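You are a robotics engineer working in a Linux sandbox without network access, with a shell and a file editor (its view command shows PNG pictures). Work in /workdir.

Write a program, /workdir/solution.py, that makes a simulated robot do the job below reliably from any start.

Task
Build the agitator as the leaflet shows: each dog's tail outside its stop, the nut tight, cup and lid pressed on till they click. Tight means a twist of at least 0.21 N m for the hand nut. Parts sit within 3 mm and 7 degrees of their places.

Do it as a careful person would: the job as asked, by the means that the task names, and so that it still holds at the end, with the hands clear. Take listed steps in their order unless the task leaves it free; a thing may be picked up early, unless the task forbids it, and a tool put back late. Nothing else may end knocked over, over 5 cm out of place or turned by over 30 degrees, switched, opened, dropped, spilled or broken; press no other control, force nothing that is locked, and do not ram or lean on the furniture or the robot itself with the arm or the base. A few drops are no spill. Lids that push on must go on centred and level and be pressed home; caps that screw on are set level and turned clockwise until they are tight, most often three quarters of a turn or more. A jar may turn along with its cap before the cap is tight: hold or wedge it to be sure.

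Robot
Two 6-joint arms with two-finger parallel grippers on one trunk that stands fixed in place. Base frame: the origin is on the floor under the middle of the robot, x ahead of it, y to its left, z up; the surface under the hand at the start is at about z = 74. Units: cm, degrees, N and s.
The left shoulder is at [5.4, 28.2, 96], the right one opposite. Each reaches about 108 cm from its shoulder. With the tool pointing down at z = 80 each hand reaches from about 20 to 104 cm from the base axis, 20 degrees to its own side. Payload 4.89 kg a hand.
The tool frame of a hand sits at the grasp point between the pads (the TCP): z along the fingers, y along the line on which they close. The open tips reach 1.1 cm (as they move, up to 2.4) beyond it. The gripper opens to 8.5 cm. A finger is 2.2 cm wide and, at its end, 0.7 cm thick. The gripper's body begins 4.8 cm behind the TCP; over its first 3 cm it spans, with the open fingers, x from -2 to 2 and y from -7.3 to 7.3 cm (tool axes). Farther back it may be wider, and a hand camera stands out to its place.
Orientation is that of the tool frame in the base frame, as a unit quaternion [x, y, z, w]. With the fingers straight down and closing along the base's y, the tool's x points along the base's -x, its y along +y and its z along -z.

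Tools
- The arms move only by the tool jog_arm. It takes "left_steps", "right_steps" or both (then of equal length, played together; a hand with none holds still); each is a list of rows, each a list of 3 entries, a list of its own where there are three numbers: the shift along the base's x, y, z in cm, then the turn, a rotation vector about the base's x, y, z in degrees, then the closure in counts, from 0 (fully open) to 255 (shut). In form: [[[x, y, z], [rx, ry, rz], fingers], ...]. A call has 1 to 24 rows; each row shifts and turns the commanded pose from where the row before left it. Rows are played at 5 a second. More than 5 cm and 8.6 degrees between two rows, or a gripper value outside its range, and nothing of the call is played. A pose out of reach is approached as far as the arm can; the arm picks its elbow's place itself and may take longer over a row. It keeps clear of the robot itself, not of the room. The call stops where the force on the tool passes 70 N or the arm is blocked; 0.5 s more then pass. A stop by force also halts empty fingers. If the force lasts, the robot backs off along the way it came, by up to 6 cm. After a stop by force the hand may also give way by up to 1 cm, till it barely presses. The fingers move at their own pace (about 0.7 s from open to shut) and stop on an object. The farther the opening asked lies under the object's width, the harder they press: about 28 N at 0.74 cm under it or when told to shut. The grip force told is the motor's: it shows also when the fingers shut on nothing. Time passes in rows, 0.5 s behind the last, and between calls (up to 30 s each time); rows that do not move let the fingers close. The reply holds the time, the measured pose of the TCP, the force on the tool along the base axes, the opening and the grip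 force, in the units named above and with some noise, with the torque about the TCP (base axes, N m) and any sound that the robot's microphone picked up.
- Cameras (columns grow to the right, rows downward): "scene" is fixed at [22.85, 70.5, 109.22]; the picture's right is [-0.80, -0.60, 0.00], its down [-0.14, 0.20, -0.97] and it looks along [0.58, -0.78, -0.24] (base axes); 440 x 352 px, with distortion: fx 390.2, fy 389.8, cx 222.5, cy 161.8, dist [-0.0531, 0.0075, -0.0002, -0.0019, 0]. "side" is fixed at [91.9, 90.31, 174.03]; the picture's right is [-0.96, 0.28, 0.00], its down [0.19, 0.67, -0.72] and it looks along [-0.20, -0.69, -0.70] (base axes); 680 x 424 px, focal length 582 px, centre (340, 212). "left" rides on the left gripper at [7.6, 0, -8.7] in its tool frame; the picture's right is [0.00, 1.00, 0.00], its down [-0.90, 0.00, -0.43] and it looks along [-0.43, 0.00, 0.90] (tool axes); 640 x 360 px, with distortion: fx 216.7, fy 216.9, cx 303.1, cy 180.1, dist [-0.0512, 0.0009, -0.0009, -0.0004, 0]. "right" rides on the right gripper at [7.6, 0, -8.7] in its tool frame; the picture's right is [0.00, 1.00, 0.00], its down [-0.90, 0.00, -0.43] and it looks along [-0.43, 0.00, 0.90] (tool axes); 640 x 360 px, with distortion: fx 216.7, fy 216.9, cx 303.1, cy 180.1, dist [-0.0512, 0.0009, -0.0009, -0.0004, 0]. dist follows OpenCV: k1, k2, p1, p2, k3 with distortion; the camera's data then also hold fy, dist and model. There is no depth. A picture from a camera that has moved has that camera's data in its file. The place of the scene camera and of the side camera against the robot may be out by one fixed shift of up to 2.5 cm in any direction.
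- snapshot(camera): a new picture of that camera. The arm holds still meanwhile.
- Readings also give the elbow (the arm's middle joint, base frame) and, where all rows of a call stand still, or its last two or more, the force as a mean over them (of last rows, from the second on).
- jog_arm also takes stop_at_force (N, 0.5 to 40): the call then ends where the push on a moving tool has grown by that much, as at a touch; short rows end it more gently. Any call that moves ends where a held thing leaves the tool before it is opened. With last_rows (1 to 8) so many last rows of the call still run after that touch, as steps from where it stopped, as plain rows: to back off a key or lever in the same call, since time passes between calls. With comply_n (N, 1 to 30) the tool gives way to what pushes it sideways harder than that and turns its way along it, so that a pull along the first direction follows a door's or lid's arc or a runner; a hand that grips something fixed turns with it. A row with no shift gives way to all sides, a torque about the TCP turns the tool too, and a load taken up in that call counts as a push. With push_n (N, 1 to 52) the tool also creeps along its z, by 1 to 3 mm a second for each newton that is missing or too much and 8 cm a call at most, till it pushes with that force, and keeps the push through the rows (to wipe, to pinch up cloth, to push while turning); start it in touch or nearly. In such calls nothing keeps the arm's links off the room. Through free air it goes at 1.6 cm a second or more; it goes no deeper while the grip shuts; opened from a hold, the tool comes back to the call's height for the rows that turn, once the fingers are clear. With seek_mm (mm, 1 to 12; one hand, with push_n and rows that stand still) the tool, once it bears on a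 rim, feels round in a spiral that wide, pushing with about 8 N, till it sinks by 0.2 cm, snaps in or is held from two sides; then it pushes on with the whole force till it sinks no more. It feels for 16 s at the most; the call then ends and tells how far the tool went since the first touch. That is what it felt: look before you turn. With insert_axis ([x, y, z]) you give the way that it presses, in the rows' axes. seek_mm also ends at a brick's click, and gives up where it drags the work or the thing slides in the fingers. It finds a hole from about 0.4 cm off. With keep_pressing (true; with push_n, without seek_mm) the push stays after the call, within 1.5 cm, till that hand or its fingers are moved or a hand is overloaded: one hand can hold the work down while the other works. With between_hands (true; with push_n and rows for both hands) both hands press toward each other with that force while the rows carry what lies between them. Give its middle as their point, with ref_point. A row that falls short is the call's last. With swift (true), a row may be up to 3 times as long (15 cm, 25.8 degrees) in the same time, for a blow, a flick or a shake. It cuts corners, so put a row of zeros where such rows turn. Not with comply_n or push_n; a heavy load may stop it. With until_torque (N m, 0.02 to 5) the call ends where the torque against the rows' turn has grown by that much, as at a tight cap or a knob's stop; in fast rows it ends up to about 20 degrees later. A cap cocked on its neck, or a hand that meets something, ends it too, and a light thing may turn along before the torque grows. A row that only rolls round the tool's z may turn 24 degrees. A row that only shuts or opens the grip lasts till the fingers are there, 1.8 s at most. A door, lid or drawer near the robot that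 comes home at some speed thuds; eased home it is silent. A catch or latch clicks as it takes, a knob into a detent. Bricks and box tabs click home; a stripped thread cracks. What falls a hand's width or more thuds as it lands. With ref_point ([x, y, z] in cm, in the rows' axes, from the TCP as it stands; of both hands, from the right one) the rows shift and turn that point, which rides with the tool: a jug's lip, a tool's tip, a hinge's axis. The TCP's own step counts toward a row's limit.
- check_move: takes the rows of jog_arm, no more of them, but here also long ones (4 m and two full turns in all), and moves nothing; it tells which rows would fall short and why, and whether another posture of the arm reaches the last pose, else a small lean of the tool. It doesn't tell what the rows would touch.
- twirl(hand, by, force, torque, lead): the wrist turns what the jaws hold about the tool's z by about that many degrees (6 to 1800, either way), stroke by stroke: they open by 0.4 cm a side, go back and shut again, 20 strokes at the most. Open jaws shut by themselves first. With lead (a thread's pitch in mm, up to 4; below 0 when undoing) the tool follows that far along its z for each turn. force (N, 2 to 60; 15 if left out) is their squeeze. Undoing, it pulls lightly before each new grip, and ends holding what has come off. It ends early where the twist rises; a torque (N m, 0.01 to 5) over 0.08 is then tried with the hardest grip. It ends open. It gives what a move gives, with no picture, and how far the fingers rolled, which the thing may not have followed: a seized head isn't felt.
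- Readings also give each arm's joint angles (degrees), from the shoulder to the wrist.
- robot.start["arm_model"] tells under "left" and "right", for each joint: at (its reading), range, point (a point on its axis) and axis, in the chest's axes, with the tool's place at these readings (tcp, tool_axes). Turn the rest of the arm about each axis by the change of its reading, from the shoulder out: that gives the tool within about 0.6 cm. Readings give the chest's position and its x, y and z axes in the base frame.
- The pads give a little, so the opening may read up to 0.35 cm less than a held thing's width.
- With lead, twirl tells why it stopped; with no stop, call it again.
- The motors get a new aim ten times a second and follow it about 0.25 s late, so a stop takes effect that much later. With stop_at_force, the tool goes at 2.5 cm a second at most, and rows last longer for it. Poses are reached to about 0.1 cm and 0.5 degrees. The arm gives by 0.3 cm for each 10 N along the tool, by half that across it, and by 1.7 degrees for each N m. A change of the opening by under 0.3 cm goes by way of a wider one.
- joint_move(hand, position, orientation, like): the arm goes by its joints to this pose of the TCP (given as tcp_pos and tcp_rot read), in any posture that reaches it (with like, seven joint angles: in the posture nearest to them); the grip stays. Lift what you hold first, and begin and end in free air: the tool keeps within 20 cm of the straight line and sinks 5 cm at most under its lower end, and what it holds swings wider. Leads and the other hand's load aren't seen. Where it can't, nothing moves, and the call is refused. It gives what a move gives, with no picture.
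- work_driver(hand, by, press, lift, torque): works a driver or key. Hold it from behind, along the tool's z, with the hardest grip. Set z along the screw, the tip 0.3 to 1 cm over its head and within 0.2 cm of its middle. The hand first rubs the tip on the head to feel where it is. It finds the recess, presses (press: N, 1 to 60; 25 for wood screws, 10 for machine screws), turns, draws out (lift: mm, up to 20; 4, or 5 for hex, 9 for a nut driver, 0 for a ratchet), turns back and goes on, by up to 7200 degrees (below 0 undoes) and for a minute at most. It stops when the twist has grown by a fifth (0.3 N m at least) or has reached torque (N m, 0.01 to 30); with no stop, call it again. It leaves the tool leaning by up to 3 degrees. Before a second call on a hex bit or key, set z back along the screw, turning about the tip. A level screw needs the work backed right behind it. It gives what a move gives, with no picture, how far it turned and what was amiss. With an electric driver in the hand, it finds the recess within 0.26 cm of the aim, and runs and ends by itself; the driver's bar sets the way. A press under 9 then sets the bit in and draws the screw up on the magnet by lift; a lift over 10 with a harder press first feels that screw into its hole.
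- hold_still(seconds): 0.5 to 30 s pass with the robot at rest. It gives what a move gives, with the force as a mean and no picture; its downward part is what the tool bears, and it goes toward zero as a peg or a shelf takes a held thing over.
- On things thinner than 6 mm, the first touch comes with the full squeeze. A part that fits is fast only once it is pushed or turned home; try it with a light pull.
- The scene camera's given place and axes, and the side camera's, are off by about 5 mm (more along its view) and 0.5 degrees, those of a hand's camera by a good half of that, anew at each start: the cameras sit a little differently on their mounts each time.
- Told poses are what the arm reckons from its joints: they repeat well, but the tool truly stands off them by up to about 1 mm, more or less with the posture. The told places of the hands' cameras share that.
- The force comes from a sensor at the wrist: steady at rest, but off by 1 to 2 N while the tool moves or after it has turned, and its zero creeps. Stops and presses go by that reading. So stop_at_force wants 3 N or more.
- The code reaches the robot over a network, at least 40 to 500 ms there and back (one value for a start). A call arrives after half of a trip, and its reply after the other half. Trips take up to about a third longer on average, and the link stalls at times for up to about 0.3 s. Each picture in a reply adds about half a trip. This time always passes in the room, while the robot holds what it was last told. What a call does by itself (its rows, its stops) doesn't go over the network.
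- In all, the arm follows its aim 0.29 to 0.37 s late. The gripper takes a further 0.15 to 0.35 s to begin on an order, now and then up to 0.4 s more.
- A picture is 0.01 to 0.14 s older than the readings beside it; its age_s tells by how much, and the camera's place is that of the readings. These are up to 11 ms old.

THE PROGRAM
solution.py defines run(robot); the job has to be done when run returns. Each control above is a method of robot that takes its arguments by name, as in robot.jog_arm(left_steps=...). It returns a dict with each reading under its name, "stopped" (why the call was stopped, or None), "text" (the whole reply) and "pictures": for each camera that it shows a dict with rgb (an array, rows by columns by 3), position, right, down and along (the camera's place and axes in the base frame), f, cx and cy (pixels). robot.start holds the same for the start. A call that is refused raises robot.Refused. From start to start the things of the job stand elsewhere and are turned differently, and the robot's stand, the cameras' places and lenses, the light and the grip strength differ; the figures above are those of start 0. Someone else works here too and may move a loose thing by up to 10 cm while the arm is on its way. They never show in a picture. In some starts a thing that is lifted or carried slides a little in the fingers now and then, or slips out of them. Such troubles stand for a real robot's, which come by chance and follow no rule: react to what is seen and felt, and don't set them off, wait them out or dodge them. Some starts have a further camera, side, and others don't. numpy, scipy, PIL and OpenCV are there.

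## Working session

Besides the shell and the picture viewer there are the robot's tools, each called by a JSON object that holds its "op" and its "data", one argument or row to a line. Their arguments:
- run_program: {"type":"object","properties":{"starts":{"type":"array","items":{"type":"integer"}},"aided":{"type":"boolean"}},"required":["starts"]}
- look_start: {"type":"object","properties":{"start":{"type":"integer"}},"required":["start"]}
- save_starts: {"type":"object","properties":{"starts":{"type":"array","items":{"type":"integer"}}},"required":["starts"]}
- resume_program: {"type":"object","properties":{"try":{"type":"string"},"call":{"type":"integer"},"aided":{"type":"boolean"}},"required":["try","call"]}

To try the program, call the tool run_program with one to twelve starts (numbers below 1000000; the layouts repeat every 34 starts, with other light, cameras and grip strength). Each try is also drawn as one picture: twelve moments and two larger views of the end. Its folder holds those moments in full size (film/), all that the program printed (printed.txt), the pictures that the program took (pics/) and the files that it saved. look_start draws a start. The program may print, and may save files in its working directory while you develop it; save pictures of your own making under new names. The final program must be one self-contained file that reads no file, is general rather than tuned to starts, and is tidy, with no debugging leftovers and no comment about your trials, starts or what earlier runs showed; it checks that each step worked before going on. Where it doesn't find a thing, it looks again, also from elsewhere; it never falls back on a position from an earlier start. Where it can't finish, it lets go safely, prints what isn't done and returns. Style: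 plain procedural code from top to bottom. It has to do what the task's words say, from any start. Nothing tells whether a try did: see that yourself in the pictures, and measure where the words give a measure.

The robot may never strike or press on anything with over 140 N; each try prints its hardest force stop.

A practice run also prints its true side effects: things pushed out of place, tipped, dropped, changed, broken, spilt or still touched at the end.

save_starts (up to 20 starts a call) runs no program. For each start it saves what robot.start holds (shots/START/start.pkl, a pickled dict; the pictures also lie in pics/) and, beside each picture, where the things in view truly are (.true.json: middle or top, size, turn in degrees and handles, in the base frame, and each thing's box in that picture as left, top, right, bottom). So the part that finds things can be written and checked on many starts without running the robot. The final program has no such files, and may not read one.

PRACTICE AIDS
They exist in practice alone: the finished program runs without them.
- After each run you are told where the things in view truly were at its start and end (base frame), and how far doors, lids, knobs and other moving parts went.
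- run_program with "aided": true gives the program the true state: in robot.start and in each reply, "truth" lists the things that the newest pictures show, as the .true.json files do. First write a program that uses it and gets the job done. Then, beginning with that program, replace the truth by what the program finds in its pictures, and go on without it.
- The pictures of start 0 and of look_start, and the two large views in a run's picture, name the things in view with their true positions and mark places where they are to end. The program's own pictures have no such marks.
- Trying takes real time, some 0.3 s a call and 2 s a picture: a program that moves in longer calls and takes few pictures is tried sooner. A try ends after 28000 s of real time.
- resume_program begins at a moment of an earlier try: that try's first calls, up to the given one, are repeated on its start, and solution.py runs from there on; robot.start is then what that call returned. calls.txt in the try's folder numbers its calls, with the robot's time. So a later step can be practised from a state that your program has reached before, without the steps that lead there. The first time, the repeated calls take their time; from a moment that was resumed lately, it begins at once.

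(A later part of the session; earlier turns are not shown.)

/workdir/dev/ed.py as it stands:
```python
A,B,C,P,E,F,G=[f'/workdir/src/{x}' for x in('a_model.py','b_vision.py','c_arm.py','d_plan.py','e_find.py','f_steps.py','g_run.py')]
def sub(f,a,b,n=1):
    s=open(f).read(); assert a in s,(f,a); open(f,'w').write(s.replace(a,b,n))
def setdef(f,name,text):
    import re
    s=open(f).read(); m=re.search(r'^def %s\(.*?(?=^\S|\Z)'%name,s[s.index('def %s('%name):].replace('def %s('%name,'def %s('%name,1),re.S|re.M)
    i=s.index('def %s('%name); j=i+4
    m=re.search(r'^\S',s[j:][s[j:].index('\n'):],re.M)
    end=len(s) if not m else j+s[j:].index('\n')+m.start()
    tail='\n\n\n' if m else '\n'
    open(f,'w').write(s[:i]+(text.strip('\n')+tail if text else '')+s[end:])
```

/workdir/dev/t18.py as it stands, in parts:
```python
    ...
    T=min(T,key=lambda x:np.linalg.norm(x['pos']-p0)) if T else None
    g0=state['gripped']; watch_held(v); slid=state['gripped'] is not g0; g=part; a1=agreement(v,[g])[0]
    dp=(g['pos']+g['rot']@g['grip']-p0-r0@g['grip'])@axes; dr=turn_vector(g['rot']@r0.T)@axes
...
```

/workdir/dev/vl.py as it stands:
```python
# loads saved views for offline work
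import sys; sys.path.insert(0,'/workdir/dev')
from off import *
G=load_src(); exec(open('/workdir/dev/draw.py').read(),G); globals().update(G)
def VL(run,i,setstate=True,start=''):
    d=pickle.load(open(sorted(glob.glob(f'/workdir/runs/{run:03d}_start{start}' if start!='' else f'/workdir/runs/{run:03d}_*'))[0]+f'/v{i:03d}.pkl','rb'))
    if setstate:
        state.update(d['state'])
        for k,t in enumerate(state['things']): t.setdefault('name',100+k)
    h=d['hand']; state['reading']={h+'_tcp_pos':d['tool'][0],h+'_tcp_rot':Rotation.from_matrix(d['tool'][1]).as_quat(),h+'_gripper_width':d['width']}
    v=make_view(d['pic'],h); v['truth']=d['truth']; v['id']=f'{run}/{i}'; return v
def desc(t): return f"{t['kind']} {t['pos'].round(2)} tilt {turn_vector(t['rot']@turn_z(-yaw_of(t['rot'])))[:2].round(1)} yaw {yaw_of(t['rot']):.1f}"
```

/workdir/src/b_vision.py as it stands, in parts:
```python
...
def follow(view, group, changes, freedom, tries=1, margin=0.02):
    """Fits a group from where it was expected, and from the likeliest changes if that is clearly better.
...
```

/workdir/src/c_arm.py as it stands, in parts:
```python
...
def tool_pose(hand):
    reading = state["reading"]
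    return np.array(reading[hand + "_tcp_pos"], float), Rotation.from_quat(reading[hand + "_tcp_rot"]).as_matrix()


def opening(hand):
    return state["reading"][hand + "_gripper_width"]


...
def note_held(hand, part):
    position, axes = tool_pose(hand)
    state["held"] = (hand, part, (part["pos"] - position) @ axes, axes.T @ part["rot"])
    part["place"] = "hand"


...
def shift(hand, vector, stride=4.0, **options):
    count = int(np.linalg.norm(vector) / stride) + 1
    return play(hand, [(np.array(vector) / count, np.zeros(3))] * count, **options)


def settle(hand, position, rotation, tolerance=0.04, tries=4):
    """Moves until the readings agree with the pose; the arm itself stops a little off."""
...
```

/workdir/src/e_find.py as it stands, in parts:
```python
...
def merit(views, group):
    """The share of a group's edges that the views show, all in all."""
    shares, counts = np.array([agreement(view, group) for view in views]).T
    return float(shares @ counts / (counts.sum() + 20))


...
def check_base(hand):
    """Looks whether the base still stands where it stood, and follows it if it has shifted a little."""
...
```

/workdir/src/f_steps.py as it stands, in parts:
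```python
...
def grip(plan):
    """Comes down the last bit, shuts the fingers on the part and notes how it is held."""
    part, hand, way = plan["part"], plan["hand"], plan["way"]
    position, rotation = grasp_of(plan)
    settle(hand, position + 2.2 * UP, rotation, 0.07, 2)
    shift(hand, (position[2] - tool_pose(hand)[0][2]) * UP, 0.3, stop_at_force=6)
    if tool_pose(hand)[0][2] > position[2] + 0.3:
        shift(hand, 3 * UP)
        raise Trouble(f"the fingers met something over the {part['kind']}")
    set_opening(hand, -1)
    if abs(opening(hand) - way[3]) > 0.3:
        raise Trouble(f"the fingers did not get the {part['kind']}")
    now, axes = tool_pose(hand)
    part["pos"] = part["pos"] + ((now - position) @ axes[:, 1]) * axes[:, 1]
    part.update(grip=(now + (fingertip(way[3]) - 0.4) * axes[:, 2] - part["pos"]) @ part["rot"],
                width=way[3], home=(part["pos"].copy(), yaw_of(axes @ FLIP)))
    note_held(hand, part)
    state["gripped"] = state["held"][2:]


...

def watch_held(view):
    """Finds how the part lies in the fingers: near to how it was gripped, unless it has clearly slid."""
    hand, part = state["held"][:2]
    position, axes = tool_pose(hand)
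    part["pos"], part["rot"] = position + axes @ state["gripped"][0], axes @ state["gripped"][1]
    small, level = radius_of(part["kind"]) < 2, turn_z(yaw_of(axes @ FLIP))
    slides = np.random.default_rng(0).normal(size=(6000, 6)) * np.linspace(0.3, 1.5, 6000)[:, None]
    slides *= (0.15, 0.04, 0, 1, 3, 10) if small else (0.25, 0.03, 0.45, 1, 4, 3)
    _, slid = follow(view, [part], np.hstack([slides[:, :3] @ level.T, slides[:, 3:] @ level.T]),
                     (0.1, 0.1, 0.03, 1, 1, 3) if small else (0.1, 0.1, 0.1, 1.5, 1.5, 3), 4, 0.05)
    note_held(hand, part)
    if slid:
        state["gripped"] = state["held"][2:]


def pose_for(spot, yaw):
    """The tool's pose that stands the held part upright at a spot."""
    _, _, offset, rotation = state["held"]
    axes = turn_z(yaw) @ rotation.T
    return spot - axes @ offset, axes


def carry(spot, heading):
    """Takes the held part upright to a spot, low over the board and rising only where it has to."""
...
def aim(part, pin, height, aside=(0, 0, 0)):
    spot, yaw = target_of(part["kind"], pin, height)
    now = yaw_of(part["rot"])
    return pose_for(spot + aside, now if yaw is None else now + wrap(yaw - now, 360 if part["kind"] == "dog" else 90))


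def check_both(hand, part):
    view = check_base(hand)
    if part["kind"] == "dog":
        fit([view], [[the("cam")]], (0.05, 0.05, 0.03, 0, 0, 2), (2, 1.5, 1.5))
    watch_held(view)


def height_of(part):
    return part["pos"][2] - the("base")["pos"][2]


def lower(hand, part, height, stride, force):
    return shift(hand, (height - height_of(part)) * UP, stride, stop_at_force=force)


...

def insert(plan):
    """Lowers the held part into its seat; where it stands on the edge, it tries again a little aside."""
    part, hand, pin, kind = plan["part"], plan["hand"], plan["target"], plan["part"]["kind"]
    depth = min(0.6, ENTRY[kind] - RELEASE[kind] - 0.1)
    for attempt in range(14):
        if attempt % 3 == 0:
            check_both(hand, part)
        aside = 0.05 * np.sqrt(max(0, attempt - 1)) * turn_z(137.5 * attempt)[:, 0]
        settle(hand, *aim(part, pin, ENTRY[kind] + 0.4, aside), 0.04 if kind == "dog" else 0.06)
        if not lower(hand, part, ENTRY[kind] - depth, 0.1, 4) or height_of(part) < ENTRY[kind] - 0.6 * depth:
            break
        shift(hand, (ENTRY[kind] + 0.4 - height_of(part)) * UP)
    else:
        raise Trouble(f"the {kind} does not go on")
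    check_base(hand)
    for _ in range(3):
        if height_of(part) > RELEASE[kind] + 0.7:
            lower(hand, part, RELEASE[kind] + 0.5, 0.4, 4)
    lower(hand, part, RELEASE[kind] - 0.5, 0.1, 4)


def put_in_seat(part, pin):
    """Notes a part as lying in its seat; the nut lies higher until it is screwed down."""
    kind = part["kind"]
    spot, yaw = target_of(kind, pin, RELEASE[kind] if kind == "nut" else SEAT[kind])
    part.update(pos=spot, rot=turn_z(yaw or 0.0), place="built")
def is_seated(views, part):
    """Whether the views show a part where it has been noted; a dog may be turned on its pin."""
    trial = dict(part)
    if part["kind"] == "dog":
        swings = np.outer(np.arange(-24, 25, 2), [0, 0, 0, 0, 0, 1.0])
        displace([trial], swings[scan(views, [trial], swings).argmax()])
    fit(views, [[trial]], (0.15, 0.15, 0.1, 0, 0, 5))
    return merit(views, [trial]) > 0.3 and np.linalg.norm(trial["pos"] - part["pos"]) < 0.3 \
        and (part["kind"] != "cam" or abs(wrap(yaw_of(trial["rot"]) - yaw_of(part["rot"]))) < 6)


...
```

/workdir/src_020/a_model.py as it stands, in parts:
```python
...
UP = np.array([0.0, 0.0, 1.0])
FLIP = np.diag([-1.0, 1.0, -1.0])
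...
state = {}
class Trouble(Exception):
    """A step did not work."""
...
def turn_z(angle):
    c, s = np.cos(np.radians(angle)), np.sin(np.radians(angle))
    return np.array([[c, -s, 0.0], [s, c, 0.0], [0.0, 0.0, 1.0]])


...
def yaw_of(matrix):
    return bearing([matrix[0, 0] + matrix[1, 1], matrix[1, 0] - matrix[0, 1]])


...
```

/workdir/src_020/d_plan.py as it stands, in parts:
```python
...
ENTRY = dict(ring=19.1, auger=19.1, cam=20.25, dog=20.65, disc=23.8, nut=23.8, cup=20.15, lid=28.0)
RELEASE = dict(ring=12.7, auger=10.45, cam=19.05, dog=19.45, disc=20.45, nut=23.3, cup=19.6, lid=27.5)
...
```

```bash
cd /workdir; cat dev/ins.py; for k in nut cup lid cam; do echo $k; python dev/ins.py 020 $k | cut -c1-200; done; ls runs/020_start1 | grep -v "^[vo][0-9]"
```

```text
# per insertion: estimated contact heights of failed tries, final offset
import re,glob,sys,numpy as np
ENTRY = dict(ring=19.1, auger=19.1, cam=20.25, dog=20.65, disc=23.8, nut=23.8, cup=20.15, lid=28.0)
for f in sorted(glob.glob(f'/workdir/runs/{sys.argv[1]}*/log.txt')):
    tz=None; off=None; bz=None; cs=[]; zerr=None
    for l in open(f):
        if '] board ' in l and bz is None: print(f.split('/')[-2],'board',l.split()[-0:][0:0],l.split('] board ')[1][:6])
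        m=re.search(r'jog_arm (\w) (\d+) (\[.*?\]) .*?-> (\[.*?\]) F (\[.*?\])',l)
        if m:
            tz=eval(m[4])[2]; d=eval(m[3])
            if "'stop_at_force': 4" in l and 'STOP' in l and off is not None and bz: cs.append(round(tz+off-bz,2))
        m=re.search(r'fit \d+ (\w+) (\w+) by .*? at (\[.*?\]).*?agree (\[.*?\])( +err (\[.*?\]))?',l)
        if m:
            if m[2]=='hand': off=eval(m[3])[2]-tz; zerr=eval(m[6]) if m[6] else None; ag=eval(m[4])[0]
            if m[1]=='base': bz=eval(m[3])[2]; berr=eval(m[6]) if m[6] else None
        if 'PLAN' in l: cs=[]; off=None
        if '] REL ' in l:
            k=l.split('] REL ')[1].split()[0]
            if len(cs)>1 or len(sys.argv)>2 and k==sys.argv[2]: print('  ',l.split('] REL ')[1].strip().split('part frame')[0],'contacts',[round(c-ENTRY[k],2) for c in cs],'ag',ag,'rel err',None if zerr is None or berr is None else np.round(np.subtract(zerr,berr),2).tolist())
nut
   dog l20p/24 -90 tries 2 hand frame [0.03, 0.01]  contacts [-0.29, -1.29] ag 0.66 rel err [0.06, -0.12, 0.05]
   dog r20p/24 90 tries 1 hand frame [0.07, -0.04]  contacts [-0.38, -1.32] ag 0.67 rel err [0.08, 0.01, -0.01]
   dog r20p/25 -90 tries 4 hand frame [0.13, 0.07]  contacts [-0.29, -0.28, -0.31, -0.38, -0.42, -0.43, -0.47, -0.47] ag 0.72 rel err [0.25, -0.13, -0.23]
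   nut l15/6 None tries 1 hand frame [0.03, -0.0]  contacts [-0.4] ag 0.32 rel err [0.04, -0.1, 0.0]
   cam r5/3 0 tries 2 hand frame [0.02, 0.03]  contacts [-0.18, -1.23] ag 0.46 rel err [0.04, 0.04, 0.06]
   auger l20/6 None tries 1 hand frame [-0.06, 0.09]  contacts [-8.12, -8.67] ag 0.79 rel err [-0.17, 0.15, 0.1]
   dog r30p/42 90 tries 6 hand frame [0.24, 0.03]  contacts [-0.33, -0.33, -0.25, -0.2, -0.2, -1.38] ag 0.69 rel err [0.19, -0.05, -0.09]
   dog l15p/20 -90 tries 2 hand frame [0.04, -0.0]  contacts [-0.28, -1.34] ag 0.75 rel err [-0.01, 0.07, 0.0]
   nut l5/2 None tries 1 hand frame [0.09, 0.03]  contacts [-0.37] ag 0.52 rel err [0.22, 0.03, -0.17]
   ring l40/24 None tries 6 hand frame [0.11, 0.01]  contacts [-0.32, -0.29, -0.33, -0.32, -0.25] ag 0.76 rel err [0.08, -0.1, 0.1]
   nut l15/6 None tries 1 hand frame [0.0, -0.01]  contacts [-0.36] ag 0.35 rel err [0.15, -0.07, 0.29]
   ring l40/24 None tries 1 hand frame [0.03, 0.06]  contacts [-0.45, -0.77, -1.17, -1.19, -1.2] ag 0.7 rel err [0.09, -0.03, 0.07]
   dog r30p/29 90 tries 2 hand frame [0.04, -0.05]  contacts [-0.31, -1.29] ag 0.83 rel err [0.06, 0.04, -0.04]
   dog r30p/31 90 tries 6 hand frame [0.11, -0.07]  contacts [-0.28, -0.21, -0.2, -0.25, -0.31, -1.25] ag 0.75 rel err [0.14, -0.01, 0.03]
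   nut l20/6 None tries 1 hand frame [0.03, 0.01]  contacts [-0.22] ag 0.42 rel err [0.22, -0.06, 0.47]
   cam r0/3 0 tries 2 hand frame [0.04, -0.02]  contacts [-0.13, -0.94] ag 0.4 rel err [0.01, -0.04, 0.11]
   dog r10p/20 -90 tries 2 hand frame [0.01, -0.01]  contacts [-0.27, -1.29] ag 0.41 rel err [0.12, -0.02, 0.05]
   nut l15/5 None tries 2 hand frame [0.11, -0.07]  contacts [-0.07, -0.37] ag 0.46 rel err [0.05, -0.1, 0.12]
   dog r20p/25 -90 tries 14 hand frame [0.1, 0.06]  contacts [-0.27, -0.23, -0.27, -0.32, -0.16, -0.29, -0.21, -0.18, -0.31, -0.2, -0.19, -0.28, -0.18, -1.37] ag 0.6 rel err [0.1, -0.1, -0.06]
   dog r10/33 12 tries 6 hand frame [0.07, -0.06]  contacts [-0.29, -0.29, -0.27, -0.2, -0.2, -1.32] ag 0.45 rel err [0.13, -0.17, -0.13]
   nut l10/3 None tries 1 hand frame [0.07, -0.02]  contacts [-0.36, -0.39] ag 0.42 rel err [0.13, -0.02, 0.37]
   ring l40/24 None tries 4 hand frame [0.07, 0.07]  contacts [-0.31, -0.35, -0.31] ag 0.71 rel err [0.08, -0.02, 0.14]
   dog l5p/21 -90 tries 2 hand frame [0.08, 0.0]  contacts [-0.29, -1.22] ag 0.53 rel err [0.02, 0.02, 0.06]
   nut l0/0 None tries 1 hand frame [-0.03, -0.03]  contacts [-0.43] ag 0.43 rel err [0.41, 0.23, -0.02]
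   dog r5p/19 -90 tries 4 hand frame [0.03, -0.03]  contacts [-0.26, -0.26, -0.23, -1.33] ag 0.54 rel err [0.15, 0.06, -0.02]
   dog r10p/19 -90 tries 4 hand frame [0.08, 0.08]  contacts [-0.34, -0.34, -0.31, -0.36, -1.36] ag 0.29 rel err [0.19, -0.12, -0.09]
   nut l30/13 None tries 3 hand frame [0.17, -0.04]  contacts [0.02, -0.01, -0.15] ag 0.39 rel err [0.22, -0.11, 0.02]
   dog r15p/24 90 tries 2 hand frame [0.1, 0.02]  contacts [-0.36, -1.35] ag 0.9 rel err [0.1, 0.01, -0.07]
   dog r20p/33 -90 tries 1 hand frame [0.04, 0.02]  contacts [-0.37, -1.32] ag 0.69 rel err [0.07, -0.06, -0.05]
   nut l25/11 None tries 9 hand frame [0.04, 0.08]  contacts [0.24, 0.24, 0.26, 0.25, 0.25, 0.26, -0.12, -0.01, -0.32] ag 0.54 rel err [0.12, 0.03, 0.21]
   dog r20p/27 -90 tries 2 hand frame [-0.02, -0.0]  contacts [-0.28, -1.26] ag 0.9 rel err [0.02, 0.15, -0.03]
   dog r20p/26 90 tries 2 hand frame [0.01, 0.04]  contacts [-0.31, -0.36, -1.3] ag 0.93 rel err [-0.02, 0.16, -0.06]
cup
   dog l20p/24 -90 tries 2 hand frame [0.03, 0.01]  contacts [-0.29, -1.29] ag 0.66 rel err [0.06, -0.12, 0.05]
   dog r20p/24 90 tries 1 hand frame [0.07, -0.04]  contacts [-0.38, -1.32] ag 0.67 rel err [0.08, 0.01, -0.01]
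   dog r20p/25 -90 tries 4 hand frame [0.13, 0.07]  contacts [-0.29, -0.28, -0.31, -0.38, -0.42, -0.43, -0.47, -0.47] ag 0.72 rel err [0.25, -0.13, -0.23]
   cup r10/3 None tries 1 hand frame [0.1, 0.05]  contacts [-0.61] ag 0.72 rel err [-0.02, 0.08, 0.03]
   cam r5/3 0 tries 2 hand frame [0.02, 0.03]  contacts [-0.18, -1.23] ag 0.46 rel err [0.04, 0.04, 0.06]
   auger l20/6 None tries 1 hand frame [-0.06, 0.09]  contacts [-8.12, -8.67] ag 0.79 rel err [-0.17, 0.15, 0.1]
   dog r30p/42 90 tries 6 hand frame [0.24, 0.03]  contacts [-0.33, -0.33, -0.25, -0.2, -0.2, -1.38] ag 0.69 rel err [0.19, -0.05, -0.09]
   dog l15p/20 -90 tries 2 hand frame [0.04, -0.0]  contacts [-0.28, -1.34] ag 0.75 rel err [-0.01, 0.07, 0.0]
   cup r30/12 None tries 1 hand frame [0.01, -0.03]  contacts [-0.59] ag 0.66 rel err [-0.08, 0.06, 0.13]
   ring l40/24 None tries 6 hand frame [0.11, 0.01]  contacts [-0.32, -0.29, -0.33, -0.32, -0.25] ag 0.76 rel err [0.08, -0.1, 0.1]
   cup r10/3 None tries 1 hand frame [-0.03, -0.01]  contacts [-0.52] ag 0.83 rel err [-0.02, 0.03, 0.06]
   ring l40/24 None tries 1 hand frame [0.03, 0.06]  contacts [-0.45, -0.77, -1.17, -1.19, -1.2] ag 0.7 rel err [0.09, -0.03, 0.07]
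   dog r30p/29 90 tries 2 hand frame [0.04, -0.05]  contacts [-0.31, -1.29] ag 0.83 rel err [0.06, 0.04, -0.04]
   dog r30p/31 90 tries 6 hand frame [0.11, -0.07]  contacts [-0.28, -0.21, -0.2, -0.25, -0.31, -1.25] ag 0.75 rel err [0.14, -0.01, 0.03]
   cup r30/12 None tries 1 hand frame [0.0, 0.02]  contacts [-0.61] ag 0.79 rel err [0.09, -0.01, 0.04]
   cam r0/3 0 tries 2 hand frame [0.04, -0.02]  contacts [-0.13, -0.94] ag 0.4 rel err [0.01, -0.04, 0.11]
   dog r10p/20 -90 tries 2 hand frame [0.01, -0.01]  contacts [-0.27, -1.29] ag 0.41 rel err [0.12, -0.02, 0.05]
   nut l15/5 None tries 2 hand frame [0.11, -0.07]  contacts [-0.07, -0.37] ag 0.46 rel err [0.05, -0.1, 0.12]
   dog r20p/25 -90 tries 14 hand frame [0.1, 0.06]  contacts [-0.27, -0.23, -0.27, -0.32, -0.16, -0.29, -0.21, -0.18, -0.31, -0.2, -0.19, -0.28, -0.18, -1.37] ag 0.6 rel err [0.1, -0.1, -0.06]
   dog r10/33 12 tries 6 hand frame [0.07, -0.06]  contacts [-0.29, -0.29, -0.27, -0.2, -0.2, -1.32] ag 0.45 rel err [0.13, -0.17, -0.13]
   nut l10/3 None tries 1 hand frame [0.07, -0.02]  contacts [-0.36, -0.39] ag 0.42 rel err [0.13, -0.02, 0.37]
   cup r15/5 None tries 1 hand frame [0.02, 0.01]  contacts [-0.63] ag 0.84 rel err [-0.01, 0.02, 0.02]
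   ring l40/24 None tries 4 hand frame [0.07, 0.07]  contacts [-0.31, -0.35, -0.31] ag 0.71 rel err [0.08, -0.02, 0.14]
   dog l5p/21 -90 tries 2 hand frame [0.08, 0.0]  contacts [-0.29, -1.22] ag 0.53 rel err [0.02, 0.02, 0.06]
   dog r5p/19 -90 tries 4 hand frame [0.03, -0.03]  contacts [-0.26, -0.26, -0.23, -1.33] ag 0.54 rel err [0.15, 0.06, -0.02]
   dog r10p/19 -90 tries 4 hand frame [0.08, 0.08]  contacts [-0.34, -0.34, -0.31, -0.36, -1.36] ag 0.29 rel err [0.19, -0.12, -0.09]
   nut l30/13 None tries 3 hand frame [0.17, -0.04]  contacts [0.02, -0.01, -0.15] ag 0.39 rel err [0.22, -0.11, 0.02]
   cup r5/2 None tries 1 hand frame [0.09, -0.03]  contacts [-0.67] ag 0.78 rel err [0.07, 0.06, -0.02]
   dog r15p/24 90 tries 2 hand frame [0.1, 0.02]  contacts [-0.36, -1.35] ag 0.9 rel err [0.1, 0.01, -0.07]
   dog r20p/33 -90 tries 1 hand frame [0.04, 0.02]  contacts [-0.37, -1.32] ag 0.69 rel err [0.07, -0.06, -0.05]
   nut l25/11 None tries 9 hand frame [0.04, 0.08]  contacts [0.24, 0.24, 0.26, 0.25, 0.25, 0.26, -0.12, -0.01, -0.32] ag 0.54 rel err [0.12, 0.03, 0.21]
   cup r20/6 None tries 1 hand frame [-0.04, -0.06]  contacts [-0.61] ag 0.86 rel err [-0.04, 0.08, 0.11]
   dog r20p/27 -90 tries 2 hand frame [-0.02, -0.0]  contacts [-0.28, -1.26] ag 0.9 rel err [0.02, 0.15, -0.03]
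   dog r20p/26 90 tries 2 hand frame [0.01, 0.04]  contacts [-0.31, -0.36, -1.3] ag 0.93 rel err [-0.02, 0.16, -0.06]
lid
   dog l20p/24 -90 tries 2 hand frame [0.03, 0.01]  contacts [-0.29, -1.29] ag 0.66 rel err [0.06, -0.12, 0.05]
   dog r20p/24 90 tries 1 hand frame [0.07, -0.04]  contacts [-0.38, -1.32] ag 0.67 rel err [0.08, 0.01, -0.01]
   dog r20p/25 -90 tries 4 hand frame [0.13, 0.07]  contacts [-0.29, -0.28, -0.31, -0.38, -0.42, -0.43, -0.47, -0.47] ag 0.72 rel err [0.25, -0.13, -0.23]
   lid r10/4 None tries 1 hand frame [0.02, 0.0]  contacts [-0.52] ag 0.61 rel err [-0.07, -0.06, 0.08]
   cam r5/3 0 tries 2 hand frame [0.02, 0.03]  contacts [-0.18, -1.23] ag 0.46 rel err [0.04, 0.04, 0.06]
   auger l20/6 None tries 1 hand frame [-0.06, 0.09]  contacts [-8.12, -8.67] ag 0.79 rel err [-0.17, 0.15, 0.1]
   dog r30p/42 90 tries 6 hand frame [0.24, 0.03]  contacts [-0.33, -0.33, -0.25, -0.2, -0.2, -1.38] ag 0.69 rel err [0.19, -0.05, -0.09]
   dog l15p/20 -90 tries 2 hand frame [0.04, -0.0]  contacts [-0.28, -1.34] ag 0.75 rel err [-0.01, 0.07, 0.0]
   lid r30/16 None tries 1 hand frame [0.1, 0.06]  contacts [-0.41] ag 0.59 rel err [0.04, 0.27, -0.03]
   ring l40/24 None tries 6 hand frame [0.11, 0.01]  contacts [-0.32, -0.29, -0.33, -0.32, -0.25] ag 0.76 rel err [0.08, -0.1, 0.1]
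   lid r15/5 None tries 1 hand frame [0.1, 0.04]  contacts [-0.55] ag 0.66 rel err [0.05, 0.01, -0.02]
   ring l40/24 None tries 1 hand frame [0.03, 0.06]  contacts [-0.45, -0.77, -1.17, -1.19, -1.2] ag 0.7 rel err [0.09, -0.03, 0.07]
   dog r30p/29 90 tries 2 hand frame [0.04, -0.05]  contacts [-0.31, -1.29] ag 0.83 rel err [0.06, 0.04, -0.04]
   dog r30p/31 90 tries 6 hand frame [0.11, -0.07]  contacts [-0.28, -0.21, -0.2, -0.25, -0.31, -1.25] ag 0.75 rel err [0.14, -0.01, 0.03]
   lid r30/12 None tries 1 hand frame [0.03, -0.01]  contacts [-0.43] ag 0.68 rel err [0.16, -0.03, 0.03]
   cam r0/3 0 tries 2 hand frame [0.04, -0.02]  contacts [-0.13, -0.94] ag 0.4 rel err [0.01, -0.04, 0.11]
   dog r10p/20 -90 tries 2 hand frame [0.01, -0.01]  contacts [-0.27, -1.29] ag 0.41 rel err [0.12, -0.02, 0.05]
   nut l15/5 None tries 2 hand frame [0.11, -0.07]  contacts [-0.07, -0.37] ag 0.46 rel err [0.05, -0.1, 0.12]
   dog r20p/25 -90 tries 14 hand frame [0.1, 0.06]  contacts [-0.27, -0.23, -0.27, -0.32, -0.16, -0.29, -0.21, -0.18, -0.31, -0.2, -0.19, -0.28, -0.18, -1.37] ag 0.6 rel err [0.1, -0.1, -0.06]
   dog r10/33 12 tries 6 hand frame [0.07, -0.06]  contacts [-0.29, -0.29, -0.27, -0.2, -0.2, -1.32] ag 0.45 rel err [0.13, -0.17, -0.13]
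   nut l10/3 None tries 1 hand frame [0.07, -0.02]  contacts [-0.36, -0.39] ag 0.42 rel err [0.13, -0.02, 0.37]
   lid r15/5 None tries 1 hand frame [0.05, 0.04]  contacts [-0.53] ag 0.67 rel err [-0.11, 0.03, -0.05]
   ring l40/24 None tries 4 hand frame [0.07, 0.07]  contacts [-0.31, -0.35, -0.31] ag 0.71 rel err [0.08, -0.02, 0.14]
   dog l5p/21 -90 tries 2 hand frame [0.08, 0.0]  contacts [-0.29, -1.22] ag 0.53 rel err [0.02, 0.02, 0.06]
   dog r5p/19 -90 tries 4 hand frame [0.03, -0.03]  contacts [-0.26, -0.26, -0.23, -1.33] ag 0.54 rel err [0.15, 0.06, -0.02]
   dog r10p/19 -90 tries 4 hand frame [0.08, 0.08]  contacts [-0.34, -0.34, -0.31, -0.36, -1.36] ag 0.29 rel err [0.19, -0.12, -0.09]
   nut l30/13 None tries 3 hand frame [0.17, -0.04]  contacts [0.02, -0.01, -0.15] ag 0.39 rel err [0.22, -0.11, 0.02]
   lid r5/3 None tries 1 hand frame [0.05, -0.02]  contacts [-0.49] ag 0.67 rel err [-0.05, 0.06, 0.05]
   dog r15p/24 90 tries 2 hand frame [0.1, 0.02]  contacts [-0.36, -1.35] ag 0.9 rel err [0.1, 0.01, -0.07]
   dog r20p/33 -90 tries 1 hand frame [0.04, 0.02]  contacts [-0.37, -1.32] ag 0.69 rel err [0.07, -0.06, -0.05]
   nut l25/11 None tries 9 hand frame [0.04, 0.08]  contacts [0.24, 0.24, 0.26, 0.25, 0.25, 0.26, -0.12, -0.01, -0.32] ag 0.54 rel err [0.12, 0.03, 0.21]
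   lid r20/6 None tries 1 hand frame [0.02, 0.02]  contacts [-0.51] ag 0.63 rel err [-0.04, 0.04, -0.04]
   dog r20p/27 -90 tries 2 hand frame [-0.02, -0.0]  contacts [-0.28, -1.26] ag 0.9 rel err [0.02, 0.15, -0.03]
   dog r20p/26 90 tries 2 hand frame [0.01, 0.04]  contacts [-0.31, -0.36, -1.3] ag 0.93 rel err [-0.02, 0.16, -0.06]
cam
   cam r20/7 0 tries 1 hand frame [0.06, -0.01]  contacts [-1.22] ag 0.5 rel err [0.01, 0.0, 0.02]
   dog l20p/24 -90 tries 2 hand frame [0.03, 0.01]  contacts [-0.29, -1.29] ag 0.66 rel err [0.06, -0.12, 0.05]
   cam r10/4 0 tries 1 hand frame [0.06, 0.01]  contacts [-1.26] ag 0.4 rel err [0.06, -0.02, 0.03]
   dog r20p/24 90 tries 1 hand frame [0.07, -0.04]  contacts [-0.38, -1.32] ag 0.67 rel err [0.08, 0.01, -0.01]
   dog r20p/25 -90 tries 4 hand frame [0.13, 0.07]  contacts [-0.29, -0.28, -0.31, -0.38, -0.42, -0.43, -0.47, -0.47] ag 0.72 rel err [0.25, -0.13, -0.23]
   cam r5/3 0 tries 2 hand frame [0.02, 0.03]  contacts [-0.18, -1.23] ag 0.46 rel err [0.04, 0.04, 0.06]
   auger l20/6 None tries 1 hand frame [-0.06, 0.09]  contacts [-8.12, -8.67] ag 0.79 rel err [-0.17, 0.15, 0.1]
   cam l10/4 0 tries 1 hand frame [-0.04, 0.04]  contacts [-1.23] ag 0.44 rel err [-0.05, 0.07, 0.05]
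   dog r30p/42 90 tries 6 hand frame [0.24, 0.03]  contacts [-0.33, -0.33, -0.25, -0.2, -0.2, -1.38] ag 0.69 rel err [0.19, -0.05, -0.09]
   dog l15p/20 -90 tries 2 hand frame [0.04, -0.0]  contacts [-0.28, -1.34] ag 0.75 rel err [-0.01, 0.07, 0.0]
   ring l40/24 None tries 6 hand frame [0.11, 0.01]  contacts [-0.32, -0.29, -0.33, -0.32, -0.25] ag 0.76 rel err [0.08, -0.1, 0.1]
   cam r10/4 0 tries 1 hand frame [-0.03, 0.01]  contacts [-1.26] ag 0.47 rel err [-0.02, 0.02, 0.0]
   ring l40/24 None tries 1 hand frame [0.03, 0.06]  contacts [-0.45, -0.77, -1.17, -1.19, -1.2] ag 0.7 rel err [0.09, -0.03, 0.07]
   cam l20/8 270 tries 1 hand frame [0.04, 0.02]  contacts [-1.27] ag 0.45 rel err [0.1, 0.05, 0.02]
   dog r30p/29 90 tries 2 hand frame [0.04, -0.05]  contacts [-0.31, -1.29] ag 0.83 rel err [0.06, 0.04, -0.04]
   dog r30p/31 90 tries 6 hand frame [0.11, -0.07]  contacts [-0.28, -0.21, -0.2, -0.25, -0.31, -1.25] ag 0.75 rel err [0.14, -0.01, 0.03]
   cam r0/3 0 tries 2 hand frame [0.04, -0.02]  contacts [-0.13, -0.94] ag 0.4 rel err [0.01, -0.04, 0.11]
   dog r10p/20 -90 tries 2 hand frame [0.01, -0.01]  contacts [-0.27, -1.29] ag 0.41 rel err [0.12, -0.02, 0.05]
   nut l15/5 None tries 2 hand frame [0.11, -0.07]  contacts [-0.07, -0.37] ag 0.46 rel err [0.05, -0.1, 0.12]
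   cam r10/5 0 tries 1 hand frame [0.05, -0.07]  contacts [-1.26] ag 0.39 rel err [0.03, -0.03, 0.06]
   dog r20p/25 -90 tries 14 hand frame [0.1, 0.06]  contacts [-0.27, -0.23, -0.27, -0.32, -0.16, -0.29, -0.21, -0.18, -0.31, -0.2, -0.19, -0.28, -0.18, -1.37] ag 0.6 rel err [0.1, -0.1, -0.06]
   dog r10/33 12 tries 6 hand frame [0.07, -0.06]  contacts [-0.29, -0.29, -0.27, -0.2, -0.2, -1.32] ag 0.45 rel err [0.13, -0.17, -0.13]
   nut l10/3 None tries 1 hand frame [0.07, -0.02]  contacts [-0.36, -0.39] ag 0.42 rel err [0.13, -0.02, 0.37]
   ring l40/24 None tries 4 hand frame [0.07, 0.07]  contacts [-0.31, -0.35, -0.31] ag 0.71 rel err [0.08, -0.02, 0.14]
   cam l0/0 0 tries 1 hand frame [-0.03, 0.02]  contacts [-1.27] ag 0.35 rel err [-0.09, -0.04, -0.03]
   dog l5p/21 -90 tries 2 hand frame [0.08, 0.0]  contacts [-0.29, -1.22] ag 0.53 rel err [0.02, 0.02, 0.06]
   cam r5/3 0 tries 1 hand frame [0.01, -0.02]  contacts [-1.29] ag 0.32 rel err [0.04, -0.03, 0.01]
   dog r5p/19 -90 tries 4 hand frame [0.03, -0.03]  contacts [-0.26, -0.26, -0.23, -1.33] ag 0.54 rel err [0.15, 0.06, -0.02]
   dog r10p/19 -90 tries 4 hand frame [0.08, 0.08]  contacts [-0.34, -0.34, -0.31, -0.36, -1.36] ag 0.29 rel err [0.19, -0.12, -0.09]
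   nut l30/13 None tries 3 hand frame [0.17, -0.04]  contacts [0.02, -0.01, -0.15] ag 0.39 rel err [0.22, -0.11, 0.02]
   cam r15/5 0 tries 1 hand frame [-0.01, 0.05]  contacts [-1.19] ag 0.47 rel err [0.01, 0.06, 0.1]
   dog r15p/24 90 tries 2 hand frame [0.1, 0.02]  contacts [-0.36, -1.35] ag 0.9 rel err [0.1, 0.01, -0.07]
   dog r20p/33 -90 tries 1 hand frame [0.04, 0.02]  contacts [-0.37, -1.32] ag 0.69 rel err [0.07, -0.06, -0.05]
   nut l25/11 None tries 9 hand frame [0.04, 0.08]  contacts [0.24, 0.24, 0.26, 0.25, 0.25, 0.26, -0.12, -0.01, -0.32] ag 0.54 rel err [0.12, 0.03, 0.21]
   cam r20/8 0 tries 1 hand frame [0.02, 0.02]  contacts [-1.22] ag 0.6 rel err [-0.02, 0.03, 0.05]
   dog r20p/27 -90 tries 2 hand frame [-0.02, -0.0]  contacts [-0.28, -1.26] ag 0.9 rel err [0.02, 0.15, -0.03]
   dog r20p/26 90 tries 2 hand frame [0.01, 0.04]  contacts [-0.31, -0.36, -1.3] ag 0.93 rel err [-0.02, 0.16, -0.06]
calls.txt
ck_auger1.pkl
ck_cam1.pkl
ck_dog1.pkl
ck_dog2.pkl
ck_dog3.pkl
ck_dog4.pkl
ck_ring1.pkl
film
film.png
log.txt
pics
printed.txt
solution.py
```

```bash
cd /workdir; cat > /tmp/e1.py <<'EOF'
import sys; sys.path.insert(0,'/workdir/dev')
from ed import *
setdef(F,'watch_held','''
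def watch_held(view):
    """Finds how the part lies in the fingers: near to how it was gripped, unless it has clearly slid."""
    hand, part = state["held"][:2]
    position, axes = tool_pose(hand)
    part["pos"], part["rot"] = position + axes @ state["gripped"][0], axes @ state["gripped"][1]
    if part["kind"] == "dog":
        spread, freedom = (0.08, 0.04, 0, 0, 0, 12), (0.1, 0.1, 0.03, 1, 1, 2)
    elif part["kind"] == "nut":
        spread, freedom = (0.15, 0.04, 0, 1, 3, 0), (0.1, 0.1, 0.03, 1, 1, 0)
    else:
        spread, freedom = (0.25, 0.03, 0.45, 1, 4, 3), (0.1, 0.1, 0.1, 1.5, 1.5, 3)
    level = turn_z(yaw_of(axes @ FLIP))
    slides = np.random.default_rng(0).normal(size=(6000, 6)) * np.linspace(0.3, 1.5, 6000)[:, None] * spread
    slides = np.hstack([slides[:, :3] @ level.T, slides[:, 3:] @ level.T])
    margin = 0.05
    if part["kind"] == "dog":
        margin = 0.01 if abs(opening(hand) - part["width"]) > 0.021 else 0.1
    slid = follow(view, [part], slides, freedom, 4, margin)[1]
    note_held(hand, part)
    if slid:
        state["gripped"], part["width"] = state["held"][2:], opening(hand)
''')
sub(F,'width=way[3], home=','width=opening(hand), home=')
setdef(F,'insert','''
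def insert(plan):
    """Lowers the held part into its seat; where it stands on the edge, it tries again a little aside."""
    part, hand, pin, kind = plan["part"], plan["hand"], plan["target"], plan["part"]["kind"]
    inside = ENTRY[kind] - min(0.8, ENTRY[kind] - RELEASE[kind] - 0.2)
    stretch = turn_z(yaw_of(tool_pose(hand)[1] @ FLIP)) * [1 + abs(plan["lean"]) / 40, 1, 1]
    for attempt in range(16):
        if attempt % 4 == 0:
            check_both(hand, part)
        aside = 0.055 * np.sqrt(attempt) * stretch @ turn_z(137.5 * attempt)[:, 0]
        settle(hand, *aim(part, pin, ENTRY[kind] + 0.4, aside), 0.04 if kind == "dog" else 0.06)
        lower(hand, part, inside - 0.25, 0.1, 5)
        if height_of(part) < inside:
            break
        shift(hand, (ENTRY[kind] + 0.4 - height_of(part)) * UP)
    else:
        raise Trouble(f"the {kind} does not go on")
    if height_of(part) > RELEASE[kind] + 0.7:
        check_base(hand)
    for _ in range(3):
        if height_of(part) > RELEASE[kind] + 0.7:
            lower(hand, part, RELEASE[kind] + 0.5, 0.4, 4)
    if height_of(part) > RELEASE[kind]:
        lower(hand, part, RELEASE[kind] - 0.5, 0.1, 4)
''')
sub(F,'return merit(views, [trial]) > 0.3 and','return merit(views, [trial]) > (0.38 if part["kind"] == "dog" else 0.3) and')
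EOF
python /tmp/e1.py; grep -n '"width"\]' src/*; cat dev/t18.py dev/t18b.py dev/held.py
```

```text
src/b_vision.py:64:    for corners, half in gripper_pieces(view["width"]):
src/c_arm.py:78:        if opening(hand) < 0.4 * part["width"]:
src/f_steps.py:70:        margin = 0.01 if abs(opening(hand) - part["width"]) > 0.021 else 0.1
src/f_steps.py:74:        state["gripped"], part["width"] = state["held"][2:], opening(hand)
src/f_steps.py:101:            if clearance(np.vstack([placed_balls(hand, *pose, part["width"]), load]), standing()) > 0.9:
from held import *
I=index([19,20]); part_i=int(sys.argv[1]); out=[]; t0=time.time()
for run,s,i,k,lean,n in I[part_i::2]:
    try: v=VL(run,i,start=s)
    except Exception as e: continue
    if not state.get('held'): continue
    part=nominal(v); p0=part['pos'].copy(); r0=part['rot'].copy(); axes=v['tool'][1]
    T=[x for x in (from_truth(t) for t in v['truth'] or []) if x and x['kind']==k]
    T=min(T,key=lambda x:np.linalg.norm(x['pos']-p0)) if T else None
    g0=state['gripped']; watch_held(v); slid=state['gripped'] is not g0; g=part; a1=agreement(v,[g])[0]
    dp=(g['pos']+g['rot']@g['grip']-p0-r0@g['grip'])@axes; dr=turn_vector(g['rot']@r0.T)@axes
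    te=None if T is None else ((T['pos']-g['pos']).round(1).tolist(),round(wrap(yaw_of(T['rot'])-yaw_of(g['rot']))) if k=='dog' else 0,T['tilt'],round(tilt_of(g['rot'])))
    out.append((k,run,s,i,n,lean,slid,a1,dp,dr,te,v['width'],part['width']))
pickle.dump(out,open(f'/tmp/slides{part_i}.pkl','wb')); print((time.time()-t0)/len(out))
import pickle,numpy as np
O=sorted(pickle.load(open('/tmp/slides0.pkl','rb'))+pickle.load(open('/tmp/slides1.pkl','rb')),key=lambda o:o[:4])
for kind in ('ring','auger','cam','dog','disc','nut','cup','lid'):
    L=[o for o in O if o[0]==kind]; a=np.array([o[7] for o in L]); print(kind,len(L),'slid',sum(o[6] for o in L),'a pct',np.percentile(a,[0,5,10,25,50]).round(2))
    for k,run,s,i,n,lean,slid,a1,dp,dr,te,w,w0 in L:
        if te and abs(te[1])>100: continue
        big=te and (np.linalg.norm(te[0])>.4 or abs(te[1])>5 or abs(te[2]-te[3])>3)
        if (slid and kind not in('auger','cup') or big): print('   ',run,s,i,'n',n,'l',lean,'%d %.2f'%(slid,a1),dp.round(1).tolist(),dr.round().astype(int).tolist(),te,w,'BAD' if big else '')
# index of all views with a held part
from vl import *
import re
def index(runs):
    out=[]
    for run in runs:
        for f in sorted(glob.glob(f'/workdir/runs/{run:03d}_start*/log.txt')):
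            s=int(f.split('start')[1].split('/')[0]); lean=0
            for l in open(f):
                if 'PLAN' in l: lean=int(re.search(r"'lean': (-?\d+)",l)[1]); k=0
                m=re.search(r'fit (\d+) (\w+) hand by',l)
                if m: out.append((run,s,int(m[1]),m[2],lean,k)); k+=1
    return out
def nominal(v):
    hand,part=state['held'][:2]; p,a=v['tool']; part['pos'],part['rot']=p+a@state['gripped'][0],a@state['gripped'][1]; return part
if __name__=='__main__':
    I=index([20]); ims=[]
    for kind in sys.argv[1:]:
        L=[x for x in I if x[3]==kind and x[5]==0]
        for run,s,i,k,lean,_ in L[:8]:
            v=VL(run,i,start=s); part=nominal(v); fit([v],[[part]],IN_HAND)
            h=dict(nut=45,dog=45,cam=110,disc=110,ring=90).get(kind,150)
            im=draw_view(v,[[part]],half=h,sc=4,mask=False,text=f'{s}/{i} l{lean} {agreement(v,[part])[0]:.2f}')
            ims.append(cv2.resize(im,(400,400),interpolation=cv2.INTER_AREA))
    tile(ims,4,'/workdir/x.png')
```

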